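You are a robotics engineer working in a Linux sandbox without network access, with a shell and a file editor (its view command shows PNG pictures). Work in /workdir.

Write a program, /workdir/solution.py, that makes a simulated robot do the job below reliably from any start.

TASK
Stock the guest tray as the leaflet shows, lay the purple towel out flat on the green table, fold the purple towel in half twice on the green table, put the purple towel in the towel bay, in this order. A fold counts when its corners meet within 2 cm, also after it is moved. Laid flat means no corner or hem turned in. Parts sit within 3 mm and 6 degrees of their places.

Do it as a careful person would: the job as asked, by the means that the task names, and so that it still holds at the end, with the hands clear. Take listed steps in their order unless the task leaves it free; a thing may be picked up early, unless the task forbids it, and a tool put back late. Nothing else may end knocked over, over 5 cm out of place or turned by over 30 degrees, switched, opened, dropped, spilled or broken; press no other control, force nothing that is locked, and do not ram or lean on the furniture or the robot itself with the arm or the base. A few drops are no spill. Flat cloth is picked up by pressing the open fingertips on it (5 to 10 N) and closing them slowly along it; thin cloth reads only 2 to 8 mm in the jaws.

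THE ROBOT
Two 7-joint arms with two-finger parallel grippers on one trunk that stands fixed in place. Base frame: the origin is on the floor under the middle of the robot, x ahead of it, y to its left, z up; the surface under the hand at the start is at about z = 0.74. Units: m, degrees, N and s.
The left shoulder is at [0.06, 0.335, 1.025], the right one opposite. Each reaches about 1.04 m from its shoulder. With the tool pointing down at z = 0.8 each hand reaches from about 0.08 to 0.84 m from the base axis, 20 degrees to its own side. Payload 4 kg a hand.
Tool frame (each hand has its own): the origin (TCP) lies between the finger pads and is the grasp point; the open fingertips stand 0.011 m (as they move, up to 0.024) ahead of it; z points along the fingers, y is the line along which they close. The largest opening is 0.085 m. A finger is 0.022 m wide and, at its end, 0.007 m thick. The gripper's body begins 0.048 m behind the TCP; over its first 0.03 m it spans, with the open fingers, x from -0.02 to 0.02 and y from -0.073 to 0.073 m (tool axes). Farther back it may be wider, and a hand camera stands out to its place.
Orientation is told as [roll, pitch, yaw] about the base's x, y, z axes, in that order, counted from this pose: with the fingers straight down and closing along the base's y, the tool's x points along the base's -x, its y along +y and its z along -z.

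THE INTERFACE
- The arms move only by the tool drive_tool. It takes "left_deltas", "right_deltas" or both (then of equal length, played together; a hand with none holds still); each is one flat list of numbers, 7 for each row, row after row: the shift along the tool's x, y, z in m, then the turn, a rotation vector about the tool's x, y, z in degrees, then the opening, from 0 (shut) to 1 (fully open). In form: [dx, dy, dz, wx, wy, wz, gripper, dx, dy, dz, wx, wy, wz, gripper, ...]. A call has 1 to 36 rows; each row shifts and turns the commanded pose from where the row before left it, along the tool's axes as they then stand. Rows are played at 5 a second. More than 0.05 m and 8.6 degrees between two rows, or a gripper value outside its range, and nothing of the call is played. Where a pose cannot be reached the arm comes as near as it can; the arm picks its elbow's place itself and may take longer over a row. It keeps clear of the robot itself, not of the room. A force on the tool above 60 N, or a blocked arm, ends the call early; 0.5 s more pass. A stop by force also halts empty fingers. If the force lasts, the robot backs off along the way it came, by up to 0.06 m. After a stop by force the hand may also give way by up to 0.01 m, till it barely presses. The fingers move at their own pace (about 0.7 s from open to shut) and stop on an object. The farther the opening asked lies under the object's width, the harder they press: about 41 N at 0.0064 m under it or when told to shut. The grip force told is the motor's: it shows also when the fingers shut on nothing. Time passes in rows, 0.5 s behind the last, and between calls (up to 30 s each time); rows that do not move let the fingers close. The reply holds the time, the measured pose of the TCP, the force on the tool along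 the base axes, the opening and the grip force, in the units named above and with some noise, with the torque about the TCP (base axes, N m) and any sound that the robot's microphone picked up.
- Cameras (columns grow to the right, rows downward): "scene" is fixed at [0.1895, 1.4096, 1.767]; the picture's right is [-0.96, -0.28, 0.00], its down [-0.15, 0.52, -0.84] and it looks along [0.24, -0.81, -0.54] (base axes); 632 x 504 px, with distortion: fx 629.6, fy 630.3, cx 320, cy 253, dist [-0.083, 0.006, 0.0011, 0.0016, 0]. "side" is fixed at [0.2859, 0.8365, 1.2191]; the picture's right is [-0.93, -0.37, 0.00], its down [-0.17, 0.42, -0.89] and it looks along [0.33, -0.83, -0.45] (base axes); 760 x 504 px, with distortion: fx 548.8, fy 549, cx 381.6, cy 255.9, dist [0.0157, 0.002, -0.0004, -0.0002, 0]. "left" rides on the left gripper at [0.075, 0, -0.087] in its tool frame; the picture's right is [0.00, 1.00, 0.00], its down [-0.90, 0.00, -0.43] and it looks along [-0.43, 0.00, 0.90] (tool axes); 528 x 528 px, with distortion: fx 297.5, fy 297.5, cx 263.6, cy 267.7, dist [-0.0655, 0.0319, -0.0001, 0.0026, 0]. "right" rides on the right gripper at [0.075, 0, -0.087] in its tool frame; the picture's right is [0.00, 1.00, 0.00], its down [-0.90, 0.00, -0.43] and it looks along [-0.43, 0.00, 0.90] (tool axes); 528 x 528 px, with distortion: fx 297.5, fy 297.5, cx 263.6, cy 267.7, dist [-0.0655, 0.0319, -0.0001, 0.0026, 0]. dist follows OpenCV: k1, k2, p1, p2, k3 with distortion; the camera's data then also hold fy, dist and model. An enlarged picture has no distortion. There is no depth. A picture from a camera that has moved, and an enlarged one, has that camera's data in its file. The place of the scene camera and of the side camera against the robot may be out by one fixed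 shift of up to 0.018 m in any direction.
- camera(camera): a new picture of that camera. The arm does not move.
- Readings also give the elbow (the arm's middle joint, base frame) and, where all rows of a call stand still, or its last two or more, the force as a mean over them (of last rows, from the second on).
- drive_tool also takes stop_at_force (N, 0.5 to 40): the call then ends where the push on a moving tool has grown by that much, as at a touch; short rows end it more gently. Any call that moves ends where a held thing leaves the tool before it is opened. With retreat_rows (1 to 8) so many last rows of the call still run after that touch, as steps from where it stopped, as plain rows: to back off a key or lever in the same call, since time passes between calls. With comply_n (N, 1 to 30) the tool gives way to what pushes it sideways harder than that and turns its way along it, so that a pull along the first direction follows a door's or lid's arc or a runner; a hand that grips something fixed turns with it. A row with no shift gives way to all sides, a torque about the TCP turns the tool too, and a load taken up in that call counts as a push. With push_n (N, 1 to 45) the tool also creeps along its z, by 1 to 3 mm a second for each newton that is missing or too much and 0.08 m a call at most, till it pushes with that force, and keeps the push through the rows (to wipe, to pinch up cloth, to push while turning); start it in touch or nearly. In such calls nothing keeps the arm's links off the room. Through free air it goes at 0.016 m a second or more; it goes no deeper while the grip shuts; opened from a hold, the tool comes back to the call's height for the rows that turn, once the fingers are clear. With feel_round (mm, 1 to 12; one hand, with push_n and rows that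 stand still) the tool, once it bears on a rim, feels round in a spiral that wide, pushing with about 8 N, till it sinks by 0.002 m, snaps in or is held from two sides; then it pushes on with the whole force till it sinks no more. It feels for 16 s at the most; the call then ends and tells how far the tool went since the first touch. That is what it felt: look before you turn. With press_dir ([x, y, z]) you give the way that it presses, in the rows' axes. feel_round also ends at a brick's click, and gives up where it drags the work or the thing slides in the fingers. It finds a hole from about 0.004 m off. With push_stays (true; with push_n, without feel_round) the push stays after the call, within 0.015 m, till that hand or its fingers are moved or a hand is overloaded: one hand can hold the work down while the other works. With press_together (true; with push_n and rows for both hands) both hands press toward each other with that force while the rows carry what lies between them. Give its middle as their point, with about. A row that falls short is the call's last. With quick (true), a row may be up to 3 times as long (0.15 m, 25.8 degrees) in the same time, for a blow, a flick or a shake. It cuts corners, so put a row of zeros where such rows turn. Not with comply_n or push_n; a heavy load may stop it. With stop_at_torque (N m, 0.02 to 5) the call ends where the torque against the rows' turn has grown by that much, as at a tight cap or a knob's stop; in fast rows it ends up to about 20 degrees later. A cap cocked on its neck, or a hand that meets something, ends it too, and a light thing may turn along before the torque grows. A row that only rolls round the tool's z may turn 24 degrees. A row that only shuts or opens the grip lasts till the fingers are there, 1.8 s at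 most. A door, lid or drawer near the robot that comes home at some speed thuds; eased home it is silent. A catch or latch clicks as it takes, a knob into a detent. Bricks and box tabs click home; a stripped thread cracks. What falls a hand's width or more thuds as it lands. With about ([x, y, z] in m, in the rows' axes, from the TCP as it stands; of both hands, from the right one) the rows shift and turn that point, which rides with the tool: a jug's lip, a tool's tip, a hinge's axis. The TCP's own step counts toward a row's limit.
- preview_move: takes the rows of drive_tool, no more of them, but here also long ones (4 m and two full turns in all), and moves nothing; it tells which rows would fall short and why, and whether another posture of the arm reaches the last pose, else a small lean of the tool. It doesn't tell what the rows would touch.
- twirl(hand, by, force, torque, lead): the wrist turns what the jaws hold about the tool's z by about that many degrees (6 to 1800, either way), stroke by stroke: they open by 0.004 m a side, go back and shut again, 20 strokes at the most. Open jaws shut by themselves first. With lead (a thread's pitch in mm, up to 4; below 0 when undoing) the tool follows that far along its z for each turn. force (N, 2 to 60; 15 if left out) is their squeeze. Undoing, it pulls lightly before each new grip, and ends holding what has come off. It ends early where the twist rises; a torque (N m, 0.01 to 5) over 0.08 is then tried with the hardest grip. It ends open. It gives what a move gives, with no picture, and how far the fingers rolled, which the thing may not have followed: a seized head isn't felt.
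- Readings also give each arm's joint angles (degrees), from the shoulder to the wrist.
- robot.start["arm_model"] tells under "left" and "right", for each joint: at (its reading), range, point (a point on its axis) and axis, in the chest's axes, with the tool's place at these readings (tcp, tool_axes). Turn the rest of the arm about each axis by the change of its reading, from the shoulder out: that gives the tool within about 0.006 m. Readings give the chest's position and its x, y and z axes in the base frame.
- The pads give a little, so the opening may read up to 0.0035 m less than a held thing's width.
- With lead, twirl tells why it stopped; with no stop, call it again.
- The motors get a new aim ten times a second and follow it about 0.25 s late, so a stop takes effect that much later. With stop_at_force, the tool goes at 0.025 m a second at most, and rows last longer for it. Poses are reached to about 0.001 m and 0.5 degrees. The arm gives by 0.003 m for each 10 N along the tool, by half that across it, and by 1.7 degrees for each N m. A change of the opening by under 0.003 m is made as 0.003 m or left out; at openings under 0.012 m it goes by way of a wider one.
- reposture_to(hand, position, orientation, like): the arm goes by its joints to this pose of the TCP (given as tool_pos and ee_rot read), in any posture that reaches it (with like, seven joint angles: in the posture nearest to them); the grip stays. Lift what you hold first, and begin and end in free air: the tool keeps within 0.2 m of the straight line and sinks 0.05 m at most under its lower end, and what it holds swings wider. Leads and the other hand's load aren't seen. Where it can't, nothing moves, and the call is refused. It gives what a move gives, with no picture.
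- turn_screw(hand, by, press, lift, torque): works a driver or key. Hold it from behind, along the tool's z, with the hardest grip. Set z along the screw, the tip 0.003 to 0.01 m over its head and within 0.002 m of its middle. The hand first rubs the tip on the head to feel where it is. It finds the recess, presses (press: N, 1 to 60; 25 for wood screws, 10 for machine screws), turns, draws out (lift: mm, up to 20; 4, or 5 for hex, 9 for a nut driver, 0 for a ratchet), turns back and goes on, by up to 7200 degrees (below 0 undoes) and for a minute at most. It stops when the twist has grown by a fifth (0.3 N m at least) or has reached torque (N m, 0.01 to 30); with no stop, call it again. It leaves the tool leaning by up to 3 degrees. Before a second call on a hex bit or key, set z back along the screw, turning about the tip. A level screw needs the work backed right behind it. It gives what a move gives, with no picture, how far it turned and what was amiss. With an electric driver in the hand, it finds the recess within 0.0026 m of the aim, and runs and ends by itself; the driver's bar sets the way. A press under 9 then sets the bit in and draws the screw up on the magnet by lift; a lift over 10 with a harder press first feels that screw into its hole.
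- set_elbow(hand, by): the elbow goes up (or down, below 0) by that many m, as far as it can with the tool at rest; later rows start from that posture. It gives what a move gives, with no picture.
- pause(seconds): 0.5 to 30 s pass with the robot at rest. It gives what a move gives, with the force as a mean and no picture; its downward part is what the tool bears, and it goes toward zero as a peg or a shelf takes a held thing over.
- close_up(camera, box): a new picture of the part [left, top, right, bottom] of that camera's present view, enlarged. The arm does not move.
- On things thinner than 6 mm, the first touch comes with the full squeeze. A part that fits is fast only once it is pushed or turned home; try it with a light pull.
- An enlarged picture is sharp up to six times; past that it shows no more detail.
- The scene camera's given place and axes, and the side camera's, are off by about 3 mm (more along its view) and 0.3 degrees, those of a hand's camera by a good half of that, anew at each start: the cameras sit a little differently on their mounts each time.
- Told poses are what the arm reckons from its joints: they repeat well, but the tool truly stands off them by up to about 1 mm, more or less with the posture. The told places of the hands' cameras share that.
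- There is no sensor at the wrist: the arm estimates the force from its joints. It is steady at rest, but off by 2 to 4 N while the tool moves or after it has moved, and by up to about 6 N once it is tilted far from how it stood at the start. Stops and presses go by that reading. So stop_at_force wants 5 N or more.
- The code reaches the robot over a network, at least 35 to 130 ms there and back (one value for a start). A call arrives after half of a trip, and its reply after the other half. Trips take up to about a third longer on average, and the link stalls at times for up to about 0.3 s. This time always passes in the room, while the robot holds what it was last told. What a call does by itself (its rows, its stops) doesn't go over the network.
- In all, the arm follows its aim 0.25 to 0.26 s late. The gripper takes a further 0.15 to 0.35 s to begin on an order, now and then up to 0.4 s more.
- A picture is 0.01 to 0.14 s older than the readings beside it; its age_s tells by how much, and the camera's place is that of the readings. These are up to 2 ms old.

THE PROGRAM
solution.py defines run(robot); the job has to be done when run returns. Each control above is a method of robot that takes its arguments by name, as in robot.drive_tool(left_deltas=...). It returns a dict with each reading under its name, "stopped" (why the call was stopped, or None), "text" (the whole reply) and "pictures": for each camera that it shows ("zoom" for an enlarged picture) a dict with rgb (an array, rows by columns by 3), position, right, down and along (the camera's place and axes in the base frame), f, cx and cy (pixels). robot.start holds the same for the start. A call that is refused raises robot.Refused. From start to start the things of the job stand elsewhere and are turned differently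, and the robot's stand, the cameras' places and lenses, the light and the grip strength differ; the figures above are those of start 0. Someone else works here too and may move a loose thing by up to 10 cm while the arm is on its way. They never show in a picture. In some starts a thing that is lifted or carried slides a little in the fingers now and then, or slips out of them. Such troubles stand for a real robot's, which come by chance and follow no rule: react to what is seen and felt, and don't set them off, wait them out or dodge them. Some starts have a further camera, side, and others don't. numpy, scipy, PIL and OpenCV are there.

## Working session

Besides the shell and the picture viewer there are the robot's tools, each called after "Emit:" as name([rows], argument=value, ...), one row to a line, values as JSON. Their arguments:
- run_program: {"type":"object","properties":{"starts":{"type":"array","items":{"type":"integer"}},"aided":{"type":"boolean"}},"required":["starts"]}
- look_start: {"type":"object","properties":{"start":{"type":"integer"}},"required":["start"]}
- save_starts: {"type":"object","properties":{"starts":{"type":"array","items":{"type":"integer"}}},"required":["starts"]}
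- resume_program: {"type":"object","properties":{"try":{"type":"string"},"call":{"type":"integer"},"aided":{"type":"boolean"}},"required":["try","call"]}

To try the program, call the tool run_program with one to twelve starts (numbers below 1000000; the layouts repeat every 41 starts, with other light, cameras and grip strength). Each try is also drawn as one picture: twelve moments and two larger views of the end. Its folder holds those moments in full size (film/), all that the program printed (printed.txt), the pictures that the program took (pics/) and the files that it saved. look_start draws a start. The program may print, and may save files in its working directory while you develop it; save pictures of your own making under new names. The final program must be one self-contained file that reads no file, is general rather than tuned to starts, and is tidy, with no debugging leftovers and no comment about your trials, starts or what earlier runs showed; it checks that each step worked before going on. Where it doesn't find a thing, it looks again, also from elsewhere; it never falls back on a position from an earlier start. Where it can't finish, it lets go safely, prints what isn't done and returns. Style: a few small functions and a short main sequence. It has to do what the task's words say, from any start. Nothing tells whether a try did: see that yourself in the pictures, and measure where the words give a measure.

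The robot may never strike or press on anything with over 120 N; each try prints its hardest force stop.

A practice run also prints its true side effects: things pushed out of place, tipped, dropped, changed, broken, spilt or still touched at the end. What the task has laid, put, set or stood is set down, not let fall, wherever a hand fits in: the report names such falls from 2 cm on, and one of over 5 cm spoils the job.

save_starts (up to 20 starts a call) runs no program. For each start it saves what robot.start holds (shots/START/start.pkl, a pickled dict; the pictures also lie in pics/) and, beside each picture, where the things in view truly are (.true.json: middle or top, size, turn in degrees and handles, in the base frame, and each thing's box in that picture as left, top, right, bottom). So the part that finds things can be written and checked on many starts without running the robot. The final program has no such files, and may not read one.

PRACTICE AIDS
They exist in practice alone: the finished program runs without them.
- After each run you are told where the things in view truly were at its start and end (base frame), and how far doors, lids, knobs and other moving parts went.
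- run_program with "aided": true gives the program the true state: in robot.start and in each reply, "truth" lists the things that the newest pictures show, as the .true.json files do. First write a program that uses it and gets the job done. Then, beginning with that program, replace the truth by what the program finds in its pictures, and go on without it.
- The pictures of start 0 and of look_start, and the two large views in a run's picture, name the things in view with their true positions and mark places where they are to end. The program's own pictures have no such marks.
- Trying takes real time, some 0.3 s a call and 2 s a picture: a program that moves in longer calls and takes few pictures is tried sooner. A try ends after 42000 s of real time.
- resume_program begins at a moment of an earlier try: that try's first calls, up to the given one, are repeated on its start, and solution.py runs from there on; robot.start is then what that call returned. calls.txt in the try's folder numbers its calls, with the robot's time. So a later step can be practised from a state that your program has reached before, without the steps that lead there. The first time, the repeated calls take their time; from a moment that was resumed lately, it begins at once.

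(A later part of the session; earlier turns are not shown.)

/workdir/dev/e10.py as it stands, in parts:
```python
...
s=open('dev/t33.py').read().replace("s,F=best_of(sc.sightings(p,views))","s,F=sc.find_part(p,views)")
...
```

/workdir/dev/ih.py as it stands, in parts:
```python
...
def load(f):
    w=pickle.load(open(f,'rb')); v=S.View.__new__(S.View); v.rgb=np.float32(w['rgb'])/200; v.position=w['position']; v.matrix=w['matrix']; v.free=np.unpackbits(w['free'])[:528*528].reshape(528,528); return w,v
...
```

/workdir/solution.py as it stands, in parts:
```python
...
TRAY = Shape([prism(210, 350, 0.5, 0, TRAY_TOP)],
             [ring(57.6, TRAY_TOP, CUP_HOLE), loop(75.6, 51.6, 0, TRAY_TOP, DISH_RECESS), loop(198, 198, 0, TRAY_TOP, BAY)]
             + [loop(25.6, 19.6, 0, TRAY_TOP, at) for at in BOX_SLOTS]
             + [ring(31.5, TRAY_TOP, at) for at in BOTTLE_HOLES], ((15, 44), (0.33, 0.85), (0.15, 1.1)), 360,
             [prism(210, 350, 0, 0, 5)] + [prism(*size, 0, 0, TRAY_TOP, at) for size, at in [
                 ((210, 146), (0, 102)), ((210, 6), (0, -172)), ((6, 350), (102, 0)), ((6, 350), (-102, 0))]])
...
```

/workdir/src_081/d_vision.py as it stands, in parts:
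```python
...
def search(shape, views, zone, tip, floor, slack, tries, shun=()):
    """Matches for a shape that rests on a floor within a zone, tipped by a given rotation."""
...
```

```bash
cd /workdir; cat src/d_vision.py
```

```text
# ---------------------------------------------------------------- pictures

CAMERA_MOUNT, CAMERA_AXIS = np.array([0.075, 0, -0.087]), np.array([-0.43, 0, 0.9])
FAINT_EDGE = 0.005
SURE, LIKELY = 0.74, 0.42  # match scores
by_score = itemgetter(0)
CELL = 0.004
GRID = np.array([[(x, y, TABLE) for y in np.arange(-0.92, 0.8, CELL)] for x in np.arange(0.16, 1.08, CELL)])


class View:
    """An undistorted picture from a hand camera, with a mask of where the gripper is not."""

    def __init__(self, picture, tool, width, mount, balance=1):
        lens = np.array([[picture['f'], 0, picture['cx']], [0, picture.get('fy', picture['f']), picture['cy']], [0, 0, 1]])
        distortion = np.array(picture.get('dist', [0.0] * 5))
        self.rgb = cv2.undistort(np.float32(picture['rgb'][..., :3] / 255 * balance), lens, distortion)
        self.position = place(tool, mount)
        self.matrix = lens @ np.array([picture['right'], picture['down'], picture['along']])
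        self.free = np.ones(self.rgb.shape[:2], np.uint8)
        for block in hand_blocks(width)[:10]:
            corners = np.array(list(itertools.product(*block.T)))
            self.fill(self.free, place(tool, corners), 0)
        self.free = cv2.erode(self.free, np.ones((5, 5), np.uint8), borderValue=0)

    def depth(self, points):
        return (points - self.position) @ self.matrix[2]

    def project(self, points):
        scaled = (points - self.position) @ self.matrix.T
        return scaled[..., :2] / np.maximum(scaled[..., 2:], 0.004)

    def pixels_per_metre(self, point):
        return np.linalg.norm(np.cross(self.matrix[0], self.matrix[2])) / max(self.depth(point), 0.05)

    def on_level(self, pixels, height):
        """Where the rays through these pixels meet a level plane."""
        rays = np.insert(np.asarray(pixels, float), 2, 1, axis=-1) @ np.linalg.inv(self.matrix).T
        return self.position + rays * (height - self.position[2]) / np.minimum(rays[..., 2:], -1e-3)

    def fill(self, image, points, value):
        cv2.fillConvexPoly(image, cv2.convexHull(np.int32(np.round(self.project(points)))), value)

    def sees(self, points):
        return sample(self.free, self.project(points), cv2.INTER_NEAREST) > 0

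    def without(self, things):
        """The same view with the outlines of these things masked out."""
        view = copy.copy(self)
        view.free = self.free.copy()
        for thing in things:
            for solid in thing.shape.solids:
                grown = solid + 0.002 * unit(solid - solid.mean(0))
                self.fill(view.free, place(thing.frame, grown), 0)
        view.edges = self.edges * view.free
        return view

    def table_colour(self):
        pixels = np.argwhere(self.free[::6, ::6])[:, ::-1] * 6
        x, y, _ = self.on_level(pixels, TABLE).T
        colours = self.rgb[pixels[:, 1], pixels[:, 0]][(x > 0.3) & (x < 0.85) & (abs(y) < 0.65)]
        greenness = np.log(colours[:, 1] / (np.maximum(colours[:, 0], colours[:, 2]) + 0.02) + 0.02)
        return np.median(colours[greenness > np.percentile(greenness, 65)], axis=0)

    def coloured(self, colour):
        """The mask of the pixels within a colour range."""
        (low, high), saturation, value = colour
        hue, s, v = np.moveaxis(self.hsv, -1, 0)
        return np.float32(((hue - low) % 360 <= high - low) & (s >= saturation[0]) & (s <= saturation[1])
                          & (v >= value[0]) & (v <= value[1])) * self.free

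    @cached_property
    def hsv(self):
        return cv2.cvtColor(cv2.GaussianBlur(self.rgb, (0, 0), 1.0), cv2.COLOR_RGB2HSV)

    @cached_property
    def tones(self):
        """Brightness and two colour differences; the colours weigh more, as shadows lack them."""
        mix = np.float32([[0.33, 0.34, 0.33], [1.5, -1.5, 0], [0.75, 0.75, -1.5]])
        return cv2.GaussianBlur(np.sqrt(self.rgb + 0.02) @ mix.T, (0, 0), 0.7)

    @cached_property
    def edges(self):
        """How much each pixel looks like an edge, for eight directions of its normal."""
        across, down = (cv2.Sobel(self.tones, cv2.CV_32F, *order, scale=1 / 8) for order in ((1, 0), (0, 1)))
        total = (across ** 2 + down ** 2).sum(-1)
        maps = []
        for angle in np.float32(np.arange(8) * np.pi / 8):
            power = ((across * np.cos(angle) + down * np.sin(angle)) ** 2).sum(-1)
            maps.append(cv2.GaussianBlur((power / (total + FAINT_EDGE ** 2)) ** 2, (0, 0), 0.8) * self.free)
        return np.array(maps)


def sample(image, pixels, method=cv2.INTER_LINEAR):
    grid = np.float32(pixels).reshape(-1, pixels.shape[-2] if pixels.ndim > 2 else 1, 2)
    return cv2.remap(image, grid, None, method).reshape(pixels.shape[:-1] + image.shape[2:])


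def on_grid(image, points):
    """The values of a map of the table under these points."""
    return sample(np.float32(image), (points - GRID[0, 0])[..., 1::-1] / CELL)


def away_from(point):
    """How far each cell of the table is from the vertical through a point."""
    return np.linalg.norm(flat(GRID - point), axis=-1)


def along_loop(view, corners):
    """Points on a closed line, evenly spaced in and around the picture, and its outward normals there."""
    sides = np.roll(corners, -1, axis=0) - corners
    pieces = 1 + int(abs(sides).max() / 0.02)
    corners = np.vstack([*(corners[:, None] + sides[:, None] * np.arange(pieces)[:, None] / pieces), corners[0]])
    pixels = view.project(corners)
    near = np.clip(pixels, -150, np.array(view.free.shape[::-1]) + 150)
    run = np.concatenate([[0], np.cumsum(np.linalg.norm(np.diff(near, axis=0), axis=1) + 1e-6)])
    count = int(np.clip(run[-1] / 3, 8, 200))
    side, part = np.divmod(np.interp((np.arange(count) + 0.5) * run[-1] / count, run, np.arange(len(run))), 1)
    side, sense = np.int32(side), np.sign(cv2.contourArea(np.float32(pixels), True))
    normals = unit(np.diff(pixels, axis=0)[side, ::-1] * (sense, -sense))
    return corners[side] + part[:, None] * np.diff(corners, axis=0)[side], normals


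def outline(shape, frame, view):
    """The edges of a shape in a view: points, picture normals and whether each lies on a rim."""
    found, covers = [], []
    for solid in sorted((place(frame, solid) for solid in shape.solids), key=lambda s: distance(s.mean(0), view.position)):
        pixels = np.float32(view.project(solid))
        hull = cv2.convexHull(pixels, returnPoints=False)[:, 0]
        points, normals = along_loop(view, solid[hull])
        shown = np.array([all(cv2.pointPolygonTest(cover, tuple(pixel), True) < -1 for cover in covers)
                          for pixel in view.project(points)])
        found.append((points[shown], normals[shown], np.zeros(shown.sum(), bool)))
        covers.append(pixels[hull])
    if unit(view.position - place(frame, 2 * shape.middle)) @ frame[:3, 2] > 0.15:
        for rim in shape.rims:
            points, normals = along_loop(view, place(frame, rim))
            found.append((points, normals, np.ones(len(points), bool)))
    return [np.concatenate(column) for column in zip(*found)]


def nearest_edges(view, pixels, normals, on_rim, reach):
    """How far along each normal the picture's edge lies, in pixels, and how clear it is (0 to 1)."""
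    steps = np.arange(-reach - 1, reach + 1.1, 0.5)
    lines = pixels[:, None] + normals[:, None] * steps[:, None]
    sideways = normals[:, None, ::-1] * (1, -1)
    profile = sum(sample(view.tones, lines + sideways * side) for side in (-1, 0, 1)) / 3
    slope = profile[:, 2:] - profile[:, :-2]
    strength = np.where(on_rim[:, None], np.maximum(slope[..., 0], 0), np.linalg.norm(slope, axis=-1))
    before, here, after, steps = strength[:, :-2], strength[:, 1:-1], strength[:, 2:], steps[2:-2]
    clarity = here / (here + 3 * FAINT_EDGE) * (here >= before) * (here > after)
    best = np.arange(len(pixels)), np.argmax(clarity * np.exp(-0.5 * (steps / reach) ** 2), axis=1)
    bend = np.minimum(before + after - 2 * here, -1e-9)[best]
    return steps[best[1]] + np.clip(0.25 * (before - after)[best] / bend, -0.25, 0.25), clarity[best] ** 2


def refine(shape, frame, views, slack, axes=np.eye(3)):
    """Fit a shape's edges to the pictures. Slack: how far it may shift (mm) and turn on each axis."""
    scaled = np.kron(np.eye(2), axes) / np.concatenate([np.array(slack[:3]) / 1000, np.radians(slack[3:])])
    stiffness, change = scaled @ scaled.T, np.zeros(6)
    for reach in (4, 3, 3, 2, 2, 1.5, 1.5):
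        middle = place(frame, shape.middle)
        system, pull = stiffness, -stiffness @ change
        for view in views:
            points, normals, on_rim = outline(shape, frame, view)
            pixels = view.project(points)
            offsets, weights = nearest_edges(view, pixels, normals, on_rim, reach)
            weights *= view.sees(points) / (1 + (2.5 * offsets / reach) ** 2) ** 2
            gain = (normals @ view.matrix[:2] - (normals * pixels).sum(1)[:, None] * view.matrix[2]) / view.depth(points)[:, None]
            gain = np.hstack([gain, np.cross(points - middle, gain)])
            system, pull = system + gain.T @ (gain * weights[:, None]), pull + gain.T @ (offsets * weights)
        step = np.linalg.solve(system, pull)
        change += step
        frame = pose(middle + step[:3], turn(np.degrees(step[3:]))) @ pose(-middle) @ frame
    return frame


def likeness(shape, frame, layers, shifts):
    """How well the pictures show the shape's edges and colour (0 to 1), for each shift of it."""
    edge, tint, weight = 0, 0, np.full(len(shifts), 1e-9)
    middle = place(frame, shape.middle)
    for view, edges, colour in layers:
        if view.depth(middle) < 0.03:
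            continue
        points, normals, on_rim = outline(shape, frame, view)
        enough = min(0.6, 100 / len(points))
        stride = 1 + len(points) // 110 if len(shifts) > 1 else 1
        points, normals, on_rim = points[::stride], normals[::stride], on_rim[::stride]
        pixels = np.clip(np.round(view.project(points + shifts[:, None])), 0, np.array(colour.shape[::-1]) - 1)
        columns, rows = np.moveaxis(np.int32(pixels), -1, 0)
        directions = np.int32(np.round(np.arctan2(normals[:, 1], normals[:, 0]) / np.pi * 8)) % 8
        seen = view.free[rows, columns].mean(1)
        trust = seen ** 2 / view.depth(middle)
        edge = edge + trust * edges[directions, rows, columns].mean(1) / np.maximum(seen, enough)
        inner = view.project((points + 0.35 * (middle - points))[::2] + shifts[:, None])
        filled = sample(colour, inner).mean(1) / np.maximum(sample(view.free, inner).mean(1), 0.05)
        tint, weight = tint + trust * np.minimum(filled / 0.6, 1), weight + trust
    return edge * (0.2 + 0.8 * tint / weight) / weight


def sweep(shape, guesses, views, radius, pitch, shun=()):
    """Slide each guess over a level grid; (score, pose) for the best place of each, best first."""
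    steps = np.arange(-round(radius / pitch), round(radius / pitch) + 1) * pitch
    shifts = np.array([(x, y, 0) for x in steps for y in steps])
    layers = []
    for view in views:
        blur = np.ones((1 + 2 * int(0.6 * pitch * view.pixels_per_metre(guesses[0][:3, 3])),) * 2, np.uint8)
        layers.append((view, np.array([cv2.dilate(edges, blur) for edges in view.edges]), view.coloured(shape.colour)))
    found = []
    for guess in guesses:
        scores = likeness(shape, guess, layers, shifts)
        for other in shun:
            scores[np.linalg.norm(place(guess, shape.middle) + shifts - other, axis=1) < 0.022] = 0
        found.append((scores.max(), moved(guess, shifts[scores.argmax()])))
    return sorted(found, key=by_score, reverse=True)


def rocked(shape, frame, turns):
    """The pose turned about the shape's middle by each of these rotation vectors."""
    middle = place(frame, shape.middle)
    return [pose(middle, turn(by)) @ pose(-middle) @ frame for by in turns]


def match(shape, guesses, views, radius, slack, shun=(), axes=np.eye(3)):
    """The score and pose of the best fit within a radius of one of the guesses."""
    coarse = min(shape.size.max() / 30, radius / 3)
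    fine = min(coarse / 2.3, 2.5 / max(view.pixels_per_metre(guesses[0][:3, 3]) for view in views))
    rough = [frame for _, frame in sweep(shape, guesses, views, radius, coarse, shun)[:4]]
    if min(slack[3:5]) > 5:
        rough += rocked(shape, rough[0], [turn(Z, yaw) @ X * tilt for tilt in (8, 16) for yaw in range(0, 360, 45)])
    close = [frame for _, frame in sweep(shape, rough, views, 1.9 * coarse, fine, shun)[:4]]
    fitted = [refine(shape, frame, views, slack, axes) for frame in close]
    return sweep(shape, fitted, views, 0, 1e-4, shun)[0]


def contrast(view, frame, points, plain, normals):
    """How much whiter points on a part are than plain ones near them, and how squarely the view faces them."""
    whiteness = np.log(view.rgb.min(-1) + 0.05)
    points, plain = place(frame, points), place(frame, plain)
    facing = (unit(view.position - points) * (normals @ frame[:3, :3].T)).sum(-1) * view.sees(points) * view.sees(plain)
    return (sample(whiteness, view.project(points)) - sample(whiteness, view.project(plain))).mean(0), facing.mean(0)


def label_fit(shape, frame, view):
    """A bottle's lettering against the view, for each degree of spin from this pose: the misfit and the correlation.

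    A label out of sight has a middling misfit.
    """
    angles = np.arange(360)
    normals = np.array([turn(Z, angle) @ -Y for angle in angles])
    band = 0.015 * normals + Z * np.arange(0.042, 0.0505, 0.001)[:, None, None]
    ink, facing = contrast(view, frame, band, band * (1, 1, 0.5) + 0.032 * Z, normals)
    ink, weights = np.clip(ink, 0, 0.4), np.maximum(unit(facing) - 0.02, 0) ** 2
    lettering = np.interp(angles - angles[:, None], range(-65, 66, 5), np.array(list(shape.label), int) / 30, period=360)
    printed, seen = (unit((each - (each @ weights)[..., None] / (weights.sum() + 1e-9)) * weights ** 0.5)
                     for each in (lettering, ink))
    return (lettering - ink) ** 2 @ weights + 2e-5 * lettering @ unit(facing), printed @ seen


def label_aspect(frame, view):
    """How many degrees round the bottle it is from its label to the camera."""
    return angle_between(flat(view.position - frame[:3, 3]), -frame[:3, 1])


def label_spin(shape, frame, views):
    """By how many degrees a bottle has spun from this pose; None if its lettering is not to be seen about there."""
    spins = np.arange(-12, 13)
    facing = [view for view in views if label_aspect(frame, view) < 65]
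    correlations = np.array([label_fit(shape, frame, view)[1][spins] for view in facing])
    if facing: note('label spin', spins[correlations.sum(0).argmax()], np.round(correlations.max(1), 2), [round(label_aspect(frame, view)) for view in views])  #dev
    return spins[correlations.sum(0).argmax()] if facing and correlations.max() > 0.5 else None


def label_belies(shape, frame, views):
    """Whether the views show that a bottle is turned otherwise than in this pose."""
    spin = label_spin(shape, frame, views)
    return min(label_aspect(frame, view) for view in views) < 55 if spin is None else abs(spin) > 4


def by_print(shape, frame, views):
    """The pose, turned end for end if it is a toothbrush box's and the white bristles in its print lie above its middle."""
    if shape is not BOX:
        return frame
    if DEV.get('blind'): return frame  #dev
    normals = np.array([Y, -Y])
    above = np.array([(x, 0, z) for x in (-0.002, 0, 0.002) for z in np.arange(0.084, 0.096, 0.002)])[:, None] + 0.009 * normals
    seen = [contrast(view, frame, above, above * (1, 1, -1) + 0.16 * Z, normals) for view in views]
    whiter = sum((whiteness - 0.12) @ np.maximum(facing - 0.1, 0) for whiteness, facing in seen)
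    note('print', round(whiter, 3))  #dev
    return frame @ pose(0.16 * Z, turn(Y, 180)) if whiter > 0.005 else frame


def overhead(views, images, points):
    """The mean of some picture-sized images at these points, over the views that show them."""
    total = sum(sample(image, view.project(points)) for view, image in zip(views, images))
    return total / np.maximum(sum(view.sees(points) * 1.0 for view in views), 1)


def candidates(shape, views, height, zone):
    """Points at this height where the shape's colour goes with edges that cross each other, likeliest first."""
    points, spread = flat(GRID) + Z * height, shape.size.max() / CELL / 2.7
    density = seen = 0
    for view in views:
        evidence = cv2.blur(np.dstack(view.edges), (5, 5)) * view.coloured(shape.colour)[..., None]
        by_direction = cv2.GaussianBlur(sample(evidence, view.project(points)) * zone[..., None], (0, 0), spread)
        density += np.minimum(by_direction[..., :4], by_direction[..., 4:]).sum(-1)
        seen += cv2.GaussianBlur(np.float32(view.sees(points)), (0, 0), spread)
    density /= np.maximum(seen, 1)
    peaks = (density == ndimage.maximum_filter(density, int(1.5 * spread))) & (density > 0.04 * density.max())
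    return points[peaks][np.argsort(-density[peaks])]


def resting(shape, rotation, point, floor):
    """The pose in which the shape, so turned, lies on a floor with its middle over a point."""
    frame = pose(flat(point), rotation) @ pose(-shape.middle)
    return moved(frame, Z * (floor - place(frame, shape.points)[:, 2].min()))


def best_of(matches):
    """The first match that is beyond doubt, or else the best one."""
    best = 0, None
    for score, frame in matches:
        best = (score, frame) if score > best[0] else best
        if score > SURE:
            break
    return best


def search(shape, views, zone, tip, floor, slack, tries, shun=()):
    """Matches for a shape that rests on a floor within a zone, tipped by a given rotation."""
    shape, size = shape.lit(tip), shape.size.max()
    upright = abs(tip[2, 2]) > 0.99
    yaws = np.arange(0, (shape.symmetry or 1) if upright else 360, 7.5 if size > 0.1 else 15)
    height = place(resting(shape, tip, Z, floor), shape.middle)[2]
    for point in candidates(shape, views, height, zone)[:tries]:
        near = [view for view in views if view.sees(point + flat(shape.points)).any()]
        guesses = [resting(shape, turn(Z, yaw) @ tip, point, floor) for yaw in yaws]
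        yield match(shape, guesses, near, min(0.6 * size, 0.03 + 0.35 * size), slack, shun) if near else (0, None)


def camera_mount(shots):
    """Where a hand camera really sits on its hand, from how it shows the open fingertips."""
    picture, tool, _ = shots[-1]
    brightest = np.max([shot[0]['rgb'] for shot in shots], axis=0)
    view = View({**picture, 'rgb': np.clip(brightest, 85, 150)}, tool, JAWS, CAMERA_MOUNT)
    view.free[:] = 1
    guesses = [moved(tool, Z * height) for height in np.arange(-0.005, 0.0051, 0.001)]
    fitted = refine(PADS, sweep(PADS, guesses, [view], 0.006, 0.0004)[0][1], [view], (3, 3, 3, 0.05, 0.05, 0.05))
    return CAMERA_MOUNT - place(inverse(tool), fitted[:3, 3])
```

```bash
cd /workdir; python3 - <<'E'
import glob,re
for run in ['066','067','068','069','070','071','073','074','075','076','077','080','081','082']:
    v=[]
    for d in sorted(glob.glob(f'runs/{run}_start*')):
        try: T=open(d+'/log.txt').read()
        except: continue
        m=re.search(r'\] bay \[.*\n.*?tray ([0-9.]+)',T)
        if m: v.append(float(m.group(1)))
    if v: print(run,'full' if 'seated' in T or 'cup' in T and 'grip' in T else '',v)
E
```

```text
066  [0.85]
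067 full [0.61, 0.6, 0.74, 0.6, 0.63, 0.84, 0.69]
068  [0.87]
070 full [0.62, 0.67, 0.74, 0.75, 0.79, 0.65, 0.56, 0.63, 0.63, 0.73, 0.67, 0.72]
076  [0.92, 0.83, 0.76, 0.91, 0.87, 0.88, 0.86, 0.81, 0.74, 0.92, 0.92, 0.88]
077  [0.91, 0.78, 0.81, 0.89, 0.85, 0.83, 0.82, 0.83, 0.86, 0.92, 0.9, 0.89]
080  [0.82, 0.59, 0.8, 0.92, 0.82, 0.8, 0.82, 0.81, 0.83, 0.81, 0.81, 0.93]
081  [0.87, 0.93, 0.78, 0.8, 0.78, 0.92, 0.85, 0.86, 0.87, 0.92, 0.85]
082  [0.33]
```

```bash
cd /workdir; cat src/c_shapes.py | sed -n 1,112p; ls runs/082_start658/ ; ls runs/082_start658/pics | head -60 | tr '\n' ' '; cat src/y_dev.py
```

```text
# ---------------------------------------------------------------- shapes (sizes given in mm)

def loop(length, width, corner, height, at=(0, 0)):
    """The outline of a level rectangle with rounded corners."""
    points = []
    for quarter, (sx, sy) in enumerate([(1, 1), (-1, 1), (-1, -1), (1, -1)]):
        for angle in np.radians(90 * quarter + np.linspace(0, 90, 2 + int(min(corner, 10)))):
            points.append([at[0] + sx * (length / 2 - corner) + corner * np.cos(angle),
                           at[1] + sy * (width / 2 - corner) + corner * np.sin(angle), height])
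    return np.array(points) / 1000


def ring(diameter, height, at=(0, 0)):
    return loop(diameter, diameter, diameter / 2, height, at)


def prism(length, width, corner, bottom, top, at=(0, 0)):
    return np.vstack([loop(length, width, corner, bottom, at), loop(length, width, corner, top, at)])


def lathed(*profile):
    return np.vstack([ring(diameter, height) for diameter, height in profile])


@dataclass(eq=False)
class Shape:
    """Convex solids, rims that are darker inside, and a colour range (hue, saturation, value)."""
    solids: list
    rims: list
    colour: tuple
    symmetry: int  # the turn after which it looks the same; 0 if round
    blocks: list = None  # what the hand must avoid, if not the solids
    label: str = None  # how white a bottle's lettering is (0 to 9), every 5 degrees across its -y side
    topple: float = 90  # its tilt when it has fallen over

    @cached_property
    def points(self):
        return np.vstack(self.solids)

    @cached_property
    def size(self):
        return np.ptp(self.points, axis=0)

    @cached_property
    def middle(self):
        return Z * (self.points[:, 2].min() + self.size[2] / 2)

    @property
    def sides(self):
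        """The attitudes in which it lies when it has fallen over."""
        return [turn(Y, self.topple)] + [turn(X, 90)] * bool(self.symmetry)

    def lit(self, attitude):
        """The same shape, allowed to look brighter if it is tipped over, with its sides to the light."""
        return self if attitude[2, 2] > 0.7 else replace(self, colour=(*self.colour[:2], (self.colour[2][0], 1.5)))

    def bare(self, above=0):
        """The same shape in any colour, and only as much of it as stands above a height."""
        return replace(self, solids=[np.maximum(solid, (-1, -1, above)) for solid in self.solids], colour=ANY_COLOUR)


ANY_COLOUR = ((0, 360), (0, 1), (0, 9))


def bottle(colour, label):
    return Shape([lathed((28, 0), (30, 1), (30, 65), (20, 71.5)), lathed((20, 71.5), (20, 86))], [], colour, 0, label=label)


CUP = Shape([lathed((55, 0), (56, 1), (56, 74.3), (54.6, 75))], [ring(50, 75)], ((125, 175), (0.18, 0.6), (0.08, 0.62)), 0)
LID = Shape([lathed((46, 0), (48, 6)), lathed((58, 6), (58, 9), (16, 13)), lathed((15, 13), (15, 26), (13, 28))], [],
            ((110, 190), (0.02, 0.32), (0.5, 1.5)), 0, topple=142)
BOX = Shape([np.vstack([prism(24, 18, 1, 0.7, 159.3), prism(22.6, 16.6, 0.5, 0, 160)]), prism(23.4, 17.4, 0.5, 159.6, 159.7)], [],
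            ((37, 85), (0.14, 0.52), (0.23, 1.3)), 180)
DISH = Shape([np.vstack([loop(65, 41, 1.5, 0), loop(71.4, 47.4, 4.7, 1.3), prism(74, 50, 6, 4.5, 18)])],
             [loop(68.6, 44.6, 3, 18)], ((0, 360), (0, 0.15), (0.55, 1.5)), 180)
SOAP = Shape([np.vstack([prism(62, 38, 5, 3, 21), prism(56, 32, 2, 0, 24)])], [], ((38, 75), (0.42, 1), (0.45, 1.5)), 180)
BLUE_BOTTLE = bottle(((178, 225), (0.25, 1), (0.25, 1.3)), '028999999699999996999999950')
PINK_BOTTLE = bottle(((320, 375), (0.14, 0.8), (0.25, 1.3)), '015545854245665652577564110')
LEAFLET = Shape([np.vstack([loop(420, 193, 0, 0), loop(420, 2, 0, 265, (0, 70))])], [], ((0, 360), (0, 0.16), (0.5, 1.5)), 360,
                [prism(420, 193 - 0.63 * low, 0, low, low + 26.5, (0, 0.315 * low)) for low in np.arange(10) * 26.5])
PADS = Shape([prism(21.8, 37.5, 4.9, 42.6, 49.05)[:, [0, 2, 1]] * (1, side, 1) + (0.0004, 0, -0.008) for side in (1, -1)],
             [], ANY_COLOUR, 360)

TRAY_TOP = 26
CUP_HOLE, DISH_RECESS, BAY = (-62, 135), (-58, 66), (0, -70)
BOX_SLOTS, BOTTLE_HOLES = [(12, 142), (72, 142)], [(14, 66), (76, 66)]
TRAY = Shape([prism(210, 350, 0.5, 0, TRAY_TOP)],
             [ring(57.6, TRAY_TOP, CUP_HOLE), loop(75.6, 51.6, 0, TRAY_TOP, DISH_RECESS), loop(198, 198, 0, TRAY_TOP, BAY)]
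             + [loop(25.6, 19.6, 0, TRAY_TOP, at) for at in BOX_SLOTS]
             + [ring(31.5, TRAY_TOP, at) for at in BOTTLE_HOLES], ((15, 44), (0.33, 0.85), (0.15, 1.1)), 360,
             [prism(210, 350, 0, 0, 5)] + [prism(*size, 0, 0, TRAY_TOP, at) for size, at in [
                 ((210, 146), (0, 102)), ((210, 6), (0, -172)), ((6, 350), (102, 0)), ((6, 350), (-102, 0))]])
BOARD = Shape([prism(200, 300, 0, 0, 7)], [], ((0, 360), (0, 0.3), (0.14, 0.52)), 180)
HOLDER = Shape([prism(36, 30, 0, 0, 20)], [], None, 180)
TOWEL_COLOUR = ((235, 300), (0.12, 1), (0.08, 1.2))
TABLE_COLOUR = ((120, 168), (0.12, 0.32), (0.45, 1.05))


def hand_blocks(width):
    """Boxes (low corner, high corner) in the tool frame that hold the gripper at this opening."""
    inner, tip = width * 500, tip_ahead(width) * 1000
    finger = [((-8, inner, tip - 8), (8, inner + 7, tip)),
              ((-11, inner, tip - 38), (11, inner + 7, tip - 3)),
              ((-8, inner, tip - 38), (8, inner + 13, tip - 8)),
              ((-18, max(inner - 1, 0), tip - 60), (18, inner + 31, tip - 38)),
              ((-20, 0, -100), (20, 64 + inner / 4.5, -48))]
    mirrored = [((a[0], -b[1], a[2]), (b[0], -a[1], b[2])) for a, b in finger]
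    behind = [((-55, -38, -125), (38, 38, -80)), ((38, -24, -122), (102, 24, -82)),
              ((-47, -47, -300), (47, 47, -125)), ((47, -45, -170), (82, 45, -138))]
    return np.array(finger + mirrored + behind) / 1000

calls.txt
film
film.png
log.txt
pics
printed.txt
s014.pkl
s088.pkl
solution.py
t017_look.jpg
t028_look.jpg
t037_look.jpg
t049_look.jpg
t064_look.jpg
w017.pkl
w028.pkl
w037.pkl
w049.pkl
w064.pkl
000_left.json 000_left.png 000_right.json 000_right.png 000_scene.json 000_scene.png 000_side.json 000_side.png 006_left.json 006_left.png 007_right.json 007_right.png 011_left.json 011_left.png 012_right.json 012_right.png 015_left.json 015_left.png 016_right.json 016_right.png 019_left.json 019_left.png 020_right.json 020_right.png 029_left.json 029_left.png 030_right.json 030_right.png 032_left.json 032_left.png 033_right.json 033_right.png 044_left.json 044_left.png 045_right.json 045_right.png 047_right.json 047_right.png 056_left.json 056_left.png 057_right.json 057_right.png 059_left.json 059_left.png 060_right.json 060_right.png 064_left.json 064_left.png 072_right.json 072_right.png 074_left.json 074_left.png 075_right.json 075_right.png 077_left.json 077_left.png 078_right.json 078_right.png 082_right.json 082_right.png import time, pickle, traceback  #dev
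DEV = {'n': 0, 't0': time.time(), 'scene': None, 'last': {}}  #dev
def show(T):  #dev
    return '%s yaw %.1f tilt %.1f' % (np.round(T[:3, 3] * 1000, 1), heading(T[:3, 0]), angle_between(T[:3, 2], Z))  #dev
def note(*a):  #dev
    s = DEV['scene']  #dev
    if s: print('[%d %.0f %.0f]' % (DEV['n'], s.arms.latest['clock'], time.time() - DEV['t0']), *a, file=open('log.txt', 'a'), flush=True)  #dev
def watch(scene):  #dev
    DEV['rng'] = np.random.default_rng(int(abs(sum(scene.arms.latest['left_tool_pos'])) * 1e4)); DEV['scene'] = scene; call = scene.arms.call  #dev
    choose(scene)  #dev
    def spy(control, **k):  #dev
        DEV['n'] += 1; r = call(control, **k)  #dev
        if control == 'camera': DEV['shot'] = r['pictures'][k['camera']]  #dev
        for t in r.get('truth') or []:  #dev
            if 'centre' in t:  #dev
                old = DEV['last'].setdefault(t['name'], []); held = [h.load.name for h in scene.arms.hands if h.load]  #dev
                if old and min(distance(o, t['centre']) for o in old) > 0.01 and not held and DEV['n'] > 3 and 'towel' not in t['name']: note('TRUTH moved', t['name'], t['centre'], t.get('yaw'), t.get('tilt'))  #dev
                old.append(t['centre'])  #dev
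                if 'lid' in t['name'] and t.get('tilt', 0) > 100: DEV['flipped'] = True  #dev
        DEV['truth'] = r.get('truth') or DEV.get('truth'); DEV['all'] = (DEV.get('all', []) + [(DEV['n'], r.get('truth'))] * (control == 'camera'))[-6:]  #dev
        return r  #dev
    scene.arms.call = spy  #dev
def truly(scene, part, frame):  #dev
    m = place(frame, part.shape.middle); ts = [t for t in DEV.get('truth') or [] if 'centre' in t and 'size' in t and abs(t['size'][0] - part.shape.size[0]) < 0.0016 and abs(t['size'][2] - part.shape.size[2]) < 0.002]  #dev
    if not ts: return ''  #dev
    t = min(ts, key=lambda t: distance(m, t['centre'])); return 'TRUE err %s yaw %s tilt %s z %s' % (np.round((m - t['centre']) * 1000, 1), t['yaw'], t['tilt'], t['centre'][2])  #dev
def keep(view, name, items):  #dev
    s = DEV['scene']  #dev
    pickle.dump(dict(truth=DEV.get('truth'), widths={h.name: h.reading('width') for h in s.arms.hands}, rgb=np.uint8(np.clip(view.rgb * 200, 0, 255)), position=view.position, matrix=view.matrix, free=np.packbits(view.free), items=[([k for k, v in globals().items() if v is a][0], b) for a, b in items], held={h.name: h.held for h in s.arms.hands}, tools={h.name: h.measured() for h in s.arms.hands}), open('v%03d_%s.pkl' % (DEV['n'], name.replace(' ', '')), 'wb'))  #dev
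def rel(F, E, axes):  #dev
    return '%s r%s' % (np.round((F[:3, 3] - E[:3, 3]) @ axes * 1000, 1), np.round(rotvec(F[:3, :3] @ E[:3, :3].T) @ axes, 1))  #dev
def dump(scene):  #dev
    pickle.dump(dict(all=DEV.get('all'), latest={k: v for k, v in scene.arms.latest.items() if k != 'pictures'}, things=[(t.name, t.frame, t.lost, getattr(t, 'seated', None)) for t in [scene.tray, scene.board, scene.leaflet, *scene.parts]], holders=[t.frame for t in scene.holders], maps=[np.packbits(m > 0) for m in (scene.table, scene.bare, scene.towel)], mounts={h.name: m for h, m in scene.mounts.items()}, balances={h.name: m for h, m in scene.balances.items()}), open('s%03d.pkl' % DEV['n'], 'wb'))  #dev
def tnote(tag, what=None, views=None):  #dev
    s = DEV['scene']  #dev
    if not s: return  #dev
    if DEV['film'] and not views and (DEV['film'] is True or tag in DEV['film']):  #dev
        p = s.arms.robot.start['pictures']; cam = 'side' if 'side' in p else 'scene'; p = p[cam]  #dev
        low = min(s.arms.hands, key=lambda h: h.aim[2, 3]).aim[:3, 3]; c = np.array([p['right'], p['down'], p['along']]) @ (low - (0, 0, 0.04) - p['position'])  #dev
        u, v, h = p['f'] * c[0] / c[2] + p['cx'], p['f'] * c[1] / c[2] + p['cy'], p['f'] * 0.15 / c[2]; H, W = p['rgb'].shape[:2]  #dev
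        with suppress(Trouble): cv2.imwrite('t%03d_%s.jpg' % (DEV['n'], tag.replace(' ', '')), cv2.resize(s.arms.call('close_up', camera=cam, box=[int(max(0, u - 1.3 * h)), int(max(0, v - h)), int(min(W, u + 1.3 * h)), int(min(H, v + h))])['pictures']['zoom']['rgb'][..., 2::-1], (416, 320), interpolation=cv2.INTER_AREA))  #dev
    if not views and tag in DEV.get('own', ()):  #dev
        h = min(s.arms.hands, key=lambda h: h.aim[2, 3]); cv2.imwrite('t%03d_%s.jpg' % (DEV['n'], tag.replace(' ', '')), s.arms.call('camera', camera=h.name)['pictures'][h.name]['rgb'][:440, :, 2::-1])  #dev
    t = [t for t in DEV.get('truth') or [] if t['name'] == 'purple towel' and 'own_corners' in t]  #dev
    note('TOWEL', tag, *([np.int32(np.round(what.corners[:, :2] * 1000)).tolist(), np.int32(what.lengths * 1000), round(what.area, 4)] if views else [what or '']))  #dev
    if t: note('   true', np.int32(np.round(np.array(t[0]['own_corners']) * 1000)).tolist(), t[0]['lies_open'], t[0]['top_z'])  #dev
    if views: pickle.dump(dict(true=t and t[0]['own_corners'], towel=GRID[s.towel].mean(0), views=[(np.uint8(np.clip(v.rgb * 200, 0, 255)), v.position, v.matrix, np.packbits(v.free)) for v in views]), open('w%03d.pkl' % DEV['n'], 'wb'))  #dev
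    if views:  #dev
        c = what.middle; g = c + np.arange(0.2, -0.2, -0.001)[:, None, None] * X + np.arange(0.2, -0.2, -0.001)[:, None] * Y + 0.01 * Z  #dev
        im = np.uint8(np.clip(overhead(views, [v.rgb * v.free[..., None] for v in views], g[..., None, :].repeat(1, 2)[:, :, 0]) if 0 else sum(sample(v.rgb * v.free[..., None], v.project(g)) for v in views) / np.maximum(sum(v.sees(g) * 1.0 for v in views), 1)[..., None], 0, 1) * 255).copy()  #dev
        px = lambda q: (int(200 - (q[1] - c[1]) * 1000), int(200 - (q[0] - c[0]) * 1000))  #dev
        for q in what.corners: cv2.circle(im, px(q), 3, (255, 255, 0), 1)  #dev
        for q in (t[0]['own_corners'] if t else []): cv2.circle(im, px(q), 2, (255, 0, 0), -1)  #dev
        cv2.imwrite('t%03d_%s.jpg' % (DEV['n'], tag), im[..., ::-1])  #dev
def fault(part):  #dev
    if part.shape in (DISH, LID) and DEV['rng'].random() < DEV['faults'] and not DEV.get(part.name): DEV[part.name] = 1; note('INJECT fault', part.name); return True  #dev
def inject(arms, options):  #dev
    for hand in arms.hands:  #dev
        if DEV.get('fresh') and isinstance(hand.load, Part) and hand.rows:  #dev
            DEV['fresh'] = False; k = int(DEV['rng'].integers(5, 15)); n = DEV.setdefault('slips ' + hand.load.name, [0])  #dev
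            if DEV.get('flip') and hand.load.shape is LID and n[0] < 4 and not DEV.get('flipped') and len(hand.rows) > k + 1 and DEV['rng'].random() < 0.7:  #dev
                n[0] += 1; k = int(DEV['rng'].integers(4, len(hand.rows) - 1)); g = hand.rows[k][6]; rows = hand.rows[:k] + [[0, 0, -0.02, 0, 0, 0, g]] * 2 + [[0, 0, 0, 0, 8.5, 0, g]] * 9 + [[0, 0, 0, 0, 0, 0, 0.9]] * 4 + [[0, 0, 0, 0, -8.5, 0, 0.9]] * 9; hand.opening = 0.9 * JAWS  #dev
                for i in range(0, len(rows), 36): arms.call('drive_tool', **{hand.name + '_deltas': [float(v) for r in rows[i:i + 36] for v in r]})  #dev
                hand.resume(); note('INJECT flip', hand.name, 'row', k, show(hand.aim @ hand.held)); raise Trouble('injected slip')  #dev
            if DEV['rng'].random() < DEV['slips'] and len(hand.rows) > k + 1 and n[0] < 2:  #dev
                n[0] += 1; rows = hand.rows[:k] + [r[:6] + [min(1, r[6] + 0.15)] for r in hand.rows[k:k + 2]]; hand.opening = rows[-1][6] * JAWS  #dev
                arms.call('drive_tool', **{hand.name + '_deltas': [float(v) for r in rows for v in r]}); hand.resume()  #dev
                note('INJECT slip', hand.load.name, 'row', k, show(hand.aim @ hand.held)); raise Trouble('injected slip')  #dev
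def mm(a): return np.int32(np.round(np.array(a) * 1000)).tolist()  #dev
```

```bash
cd /workdir; ls runs/082_start658/pics | tail -22 | tr '\n' ' '; python3 - <<'E'
import cv2,numpy as np,pickle,glob
import solution as S
d='runs/082_start658/'
w=pickle.load(open(d+'s088.pkl','rb')); b=w['balances']; print(b)
out=[]
for f in ['072_right','082_right','110_right']:
    for g in glob.glob(d+'pics/'+f+'.png'):
        rgb=cv2.imread(g)[...,::-1]; x=np.float32(rgb/255*b['right']); hsv=cv2.cvtColor(cv2.GaussianBlur(x,(0,0),1),cv2.COLOR_RGB2HSV)
        (lo,hi),sa,va=S.TRAY.colour; h,s,v=np.moveaxis(hsv,-1,0); m=((h-lo)%360<=hi-lo)&(s>=sa[0])&(s<=sa[1])&(v>=va[0])&(v<=va[1])
        out.append(np.vstack([rgb,np.uint8(m[...,None]*rgb)]))
        k=(h>10)&(h<50)&(s>0.2); print(f,np.percentile(h[k],[5,50,95]),np.percentile(s[k],[5,50,95]),np.percentile(v[k],[5,50,95]))
cv2.imwrite('view/tr.png',cv2.resize(np.hstack(out)[...,::-1],None,fx=0.75,fy=0.75))
E
```

```text
077_left.json 077_left.png 078_right.json 078_right.png 082_right.json 082_right.png 093_right.json 093_right.png 097_left.json 097_left.png 098_right.json 098_right.png 102_left.json 102_left.png 103_right.json 103_right.png 106_left.json 106_left.png 107_right.json 107_right.png 110_right.json 110_right.png {'left': array([0.75497298, 0.82226981, 0.81304347]), 'right': array([0.68890586, 0.75538365, 0.72037317])}
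072_right [32.02293205 39.84334183 43.60271835] [0.32246388 0.40487412 0.61631291] [0.22360203 0.55373928 0.68530717]
082_right [40.39507847 47.68190193 49.58740005] [0.33340414 0.45247643 0.48326094] [0.06134498 0.31062984 0.57076065]
110_right [31.80383339 36.85576439 47.65857048] [0.24668934 0.45911208 0.62628687] [0.22085963 0.36839046 0.68456402]
```

View /workdir/view/tr.png

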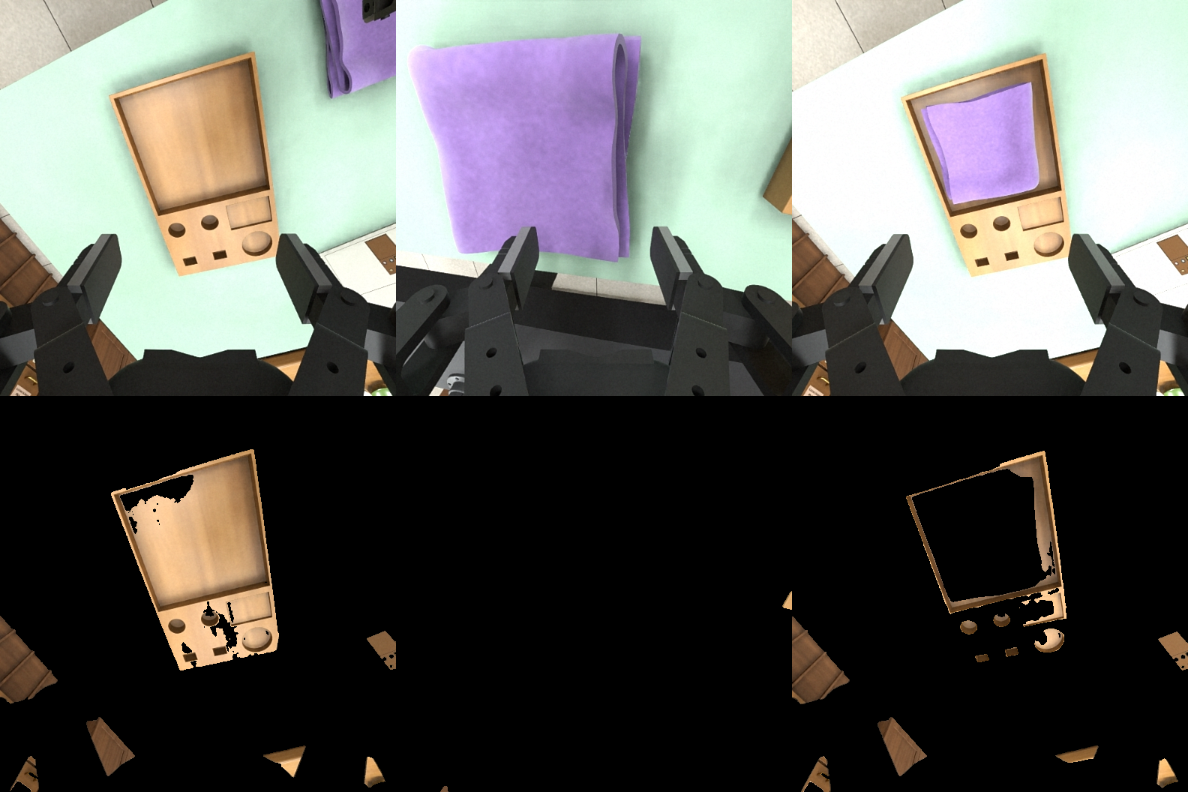

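```bash
cd /workdir; python3 - <<'E'
import cv2,numpy as np,glob,json
d='runs/082_start658/pics/'
fs=sorted(glob.glob(d+'*_right.png'))
ims=[cv2.resize(cv2.imread(f),(220,220),interpolation=cv2.INTER_AREA) for f in fs]
for im,f in zip(ims,fs): cv2.putText(im,f.split('/')[-1][:3],(3,215),0,0.5,(0,255,255),1); print(f[-13:],im.mean().round(1),im[190:215,90:130].mean().round(1), im[55:165,55:165].mean().round(1))
while len(ims)%6: ims.append(ims[0]*0)
cv2.imwrite('view/ex.png',np.vstack([np.hstack(ims[i:i+6]) for i in range(0,len(ims),6)]))
print(json.load(open(fs[-1][:-3]+'json')))
E
grep -h "no longer where" -B1 runs/0[4-8]*/log.txt | grep " tray " | cut -c1-120 | tail -20
```

```text
000_right.png 184.9 80.7 201.4
007_right.png 179.0 91.5 211.6
012_right.png 179.7 84.5 220.3
016_right.png 177.4 48.5 210.4
020_right.png 186.8 70.6 210.5
030_right.png 173.9 60.7 198.9
033_right.png 167.7 80.0 202.5
045_right.png 157.0 69.3 192.2
047_right.png 177.2 86.8 200.6
057_right.png 176.8 96.9 213.1
060_right.png 156.9 86.3 193.2
072_right.png 168.3 83.2 182.9
075_right.png 152.8 80.8 185.7
078_right.png 160.2 58.6 203.1
082_right.png 153.7 51.7 155.3
093_right.png 192.2 93.6 205.5
098_right.png 180.8 86.0 222.6
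103_right.png 191.5 88.0 226.2
107_right.png 184.1 53.4 217.0
110_right.png 190.2 93.1 202.7
{'position': [0.3816, -0.4598, 1.1141], 'right': [0.3686, 0.9296, 0.0002], 'down': [0.8404, -0.3333, 0.4272], 'along': [0.3972, -0.1573, -0.9042], 'f': 297.5, 'cx': 263.6, 'cy': 267.7, 'fy': 297.5, 'dist': [-0.0655, 0.0319, -0.0001, 0.0026, 0], 'model': 'radial', 'age_s': 0.125}
[127 265 832] tray 0.31 [ 643.4 -501.9  740. ] yaw -55.2 tilt 0.0 moved [23, 33]
[127 265 832] Trouble: Trouble('the tray is no longer where it was')
[171 351 564] tray 0.48 [ 590.4 -354.5  740. ] yaw 7.9 tilt 0.0 moved [-15, 105]
[171 351 564] Trouble: Trouble('the tray is no longer where it was')
[199 408 624] tray 0.43 [ 590.3 -356.1  739.4] yaw 7.8 tilt 0.1 moved [-11, 88]
[199 408 624] Trouble: Trouble('the tray is no longer where it was')
[227 468 689] tray 0.43 [ 590.  -353.6  739.9] yaw 7.8 tilt 0.2 moved [-9, 113]
[227 468 689] Trouble: Trouble('the tray is no longer where it was')
[75 150 514] tray 0.33 [ 520.9 -497.5  739.2] yaw -96.7 tilt 0.1 moved [-1, 0]
[75 150 514] Trouble: Trouble('the tray is no longer where it was')
[90 170 543] tray 0.3 [ 521.9 -491.5  739.4] yaw -96.8 tilt 0.1 moved [9, 59]
[90 170 543] Trouble: Trouble('the tray is no longer where it was')
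```

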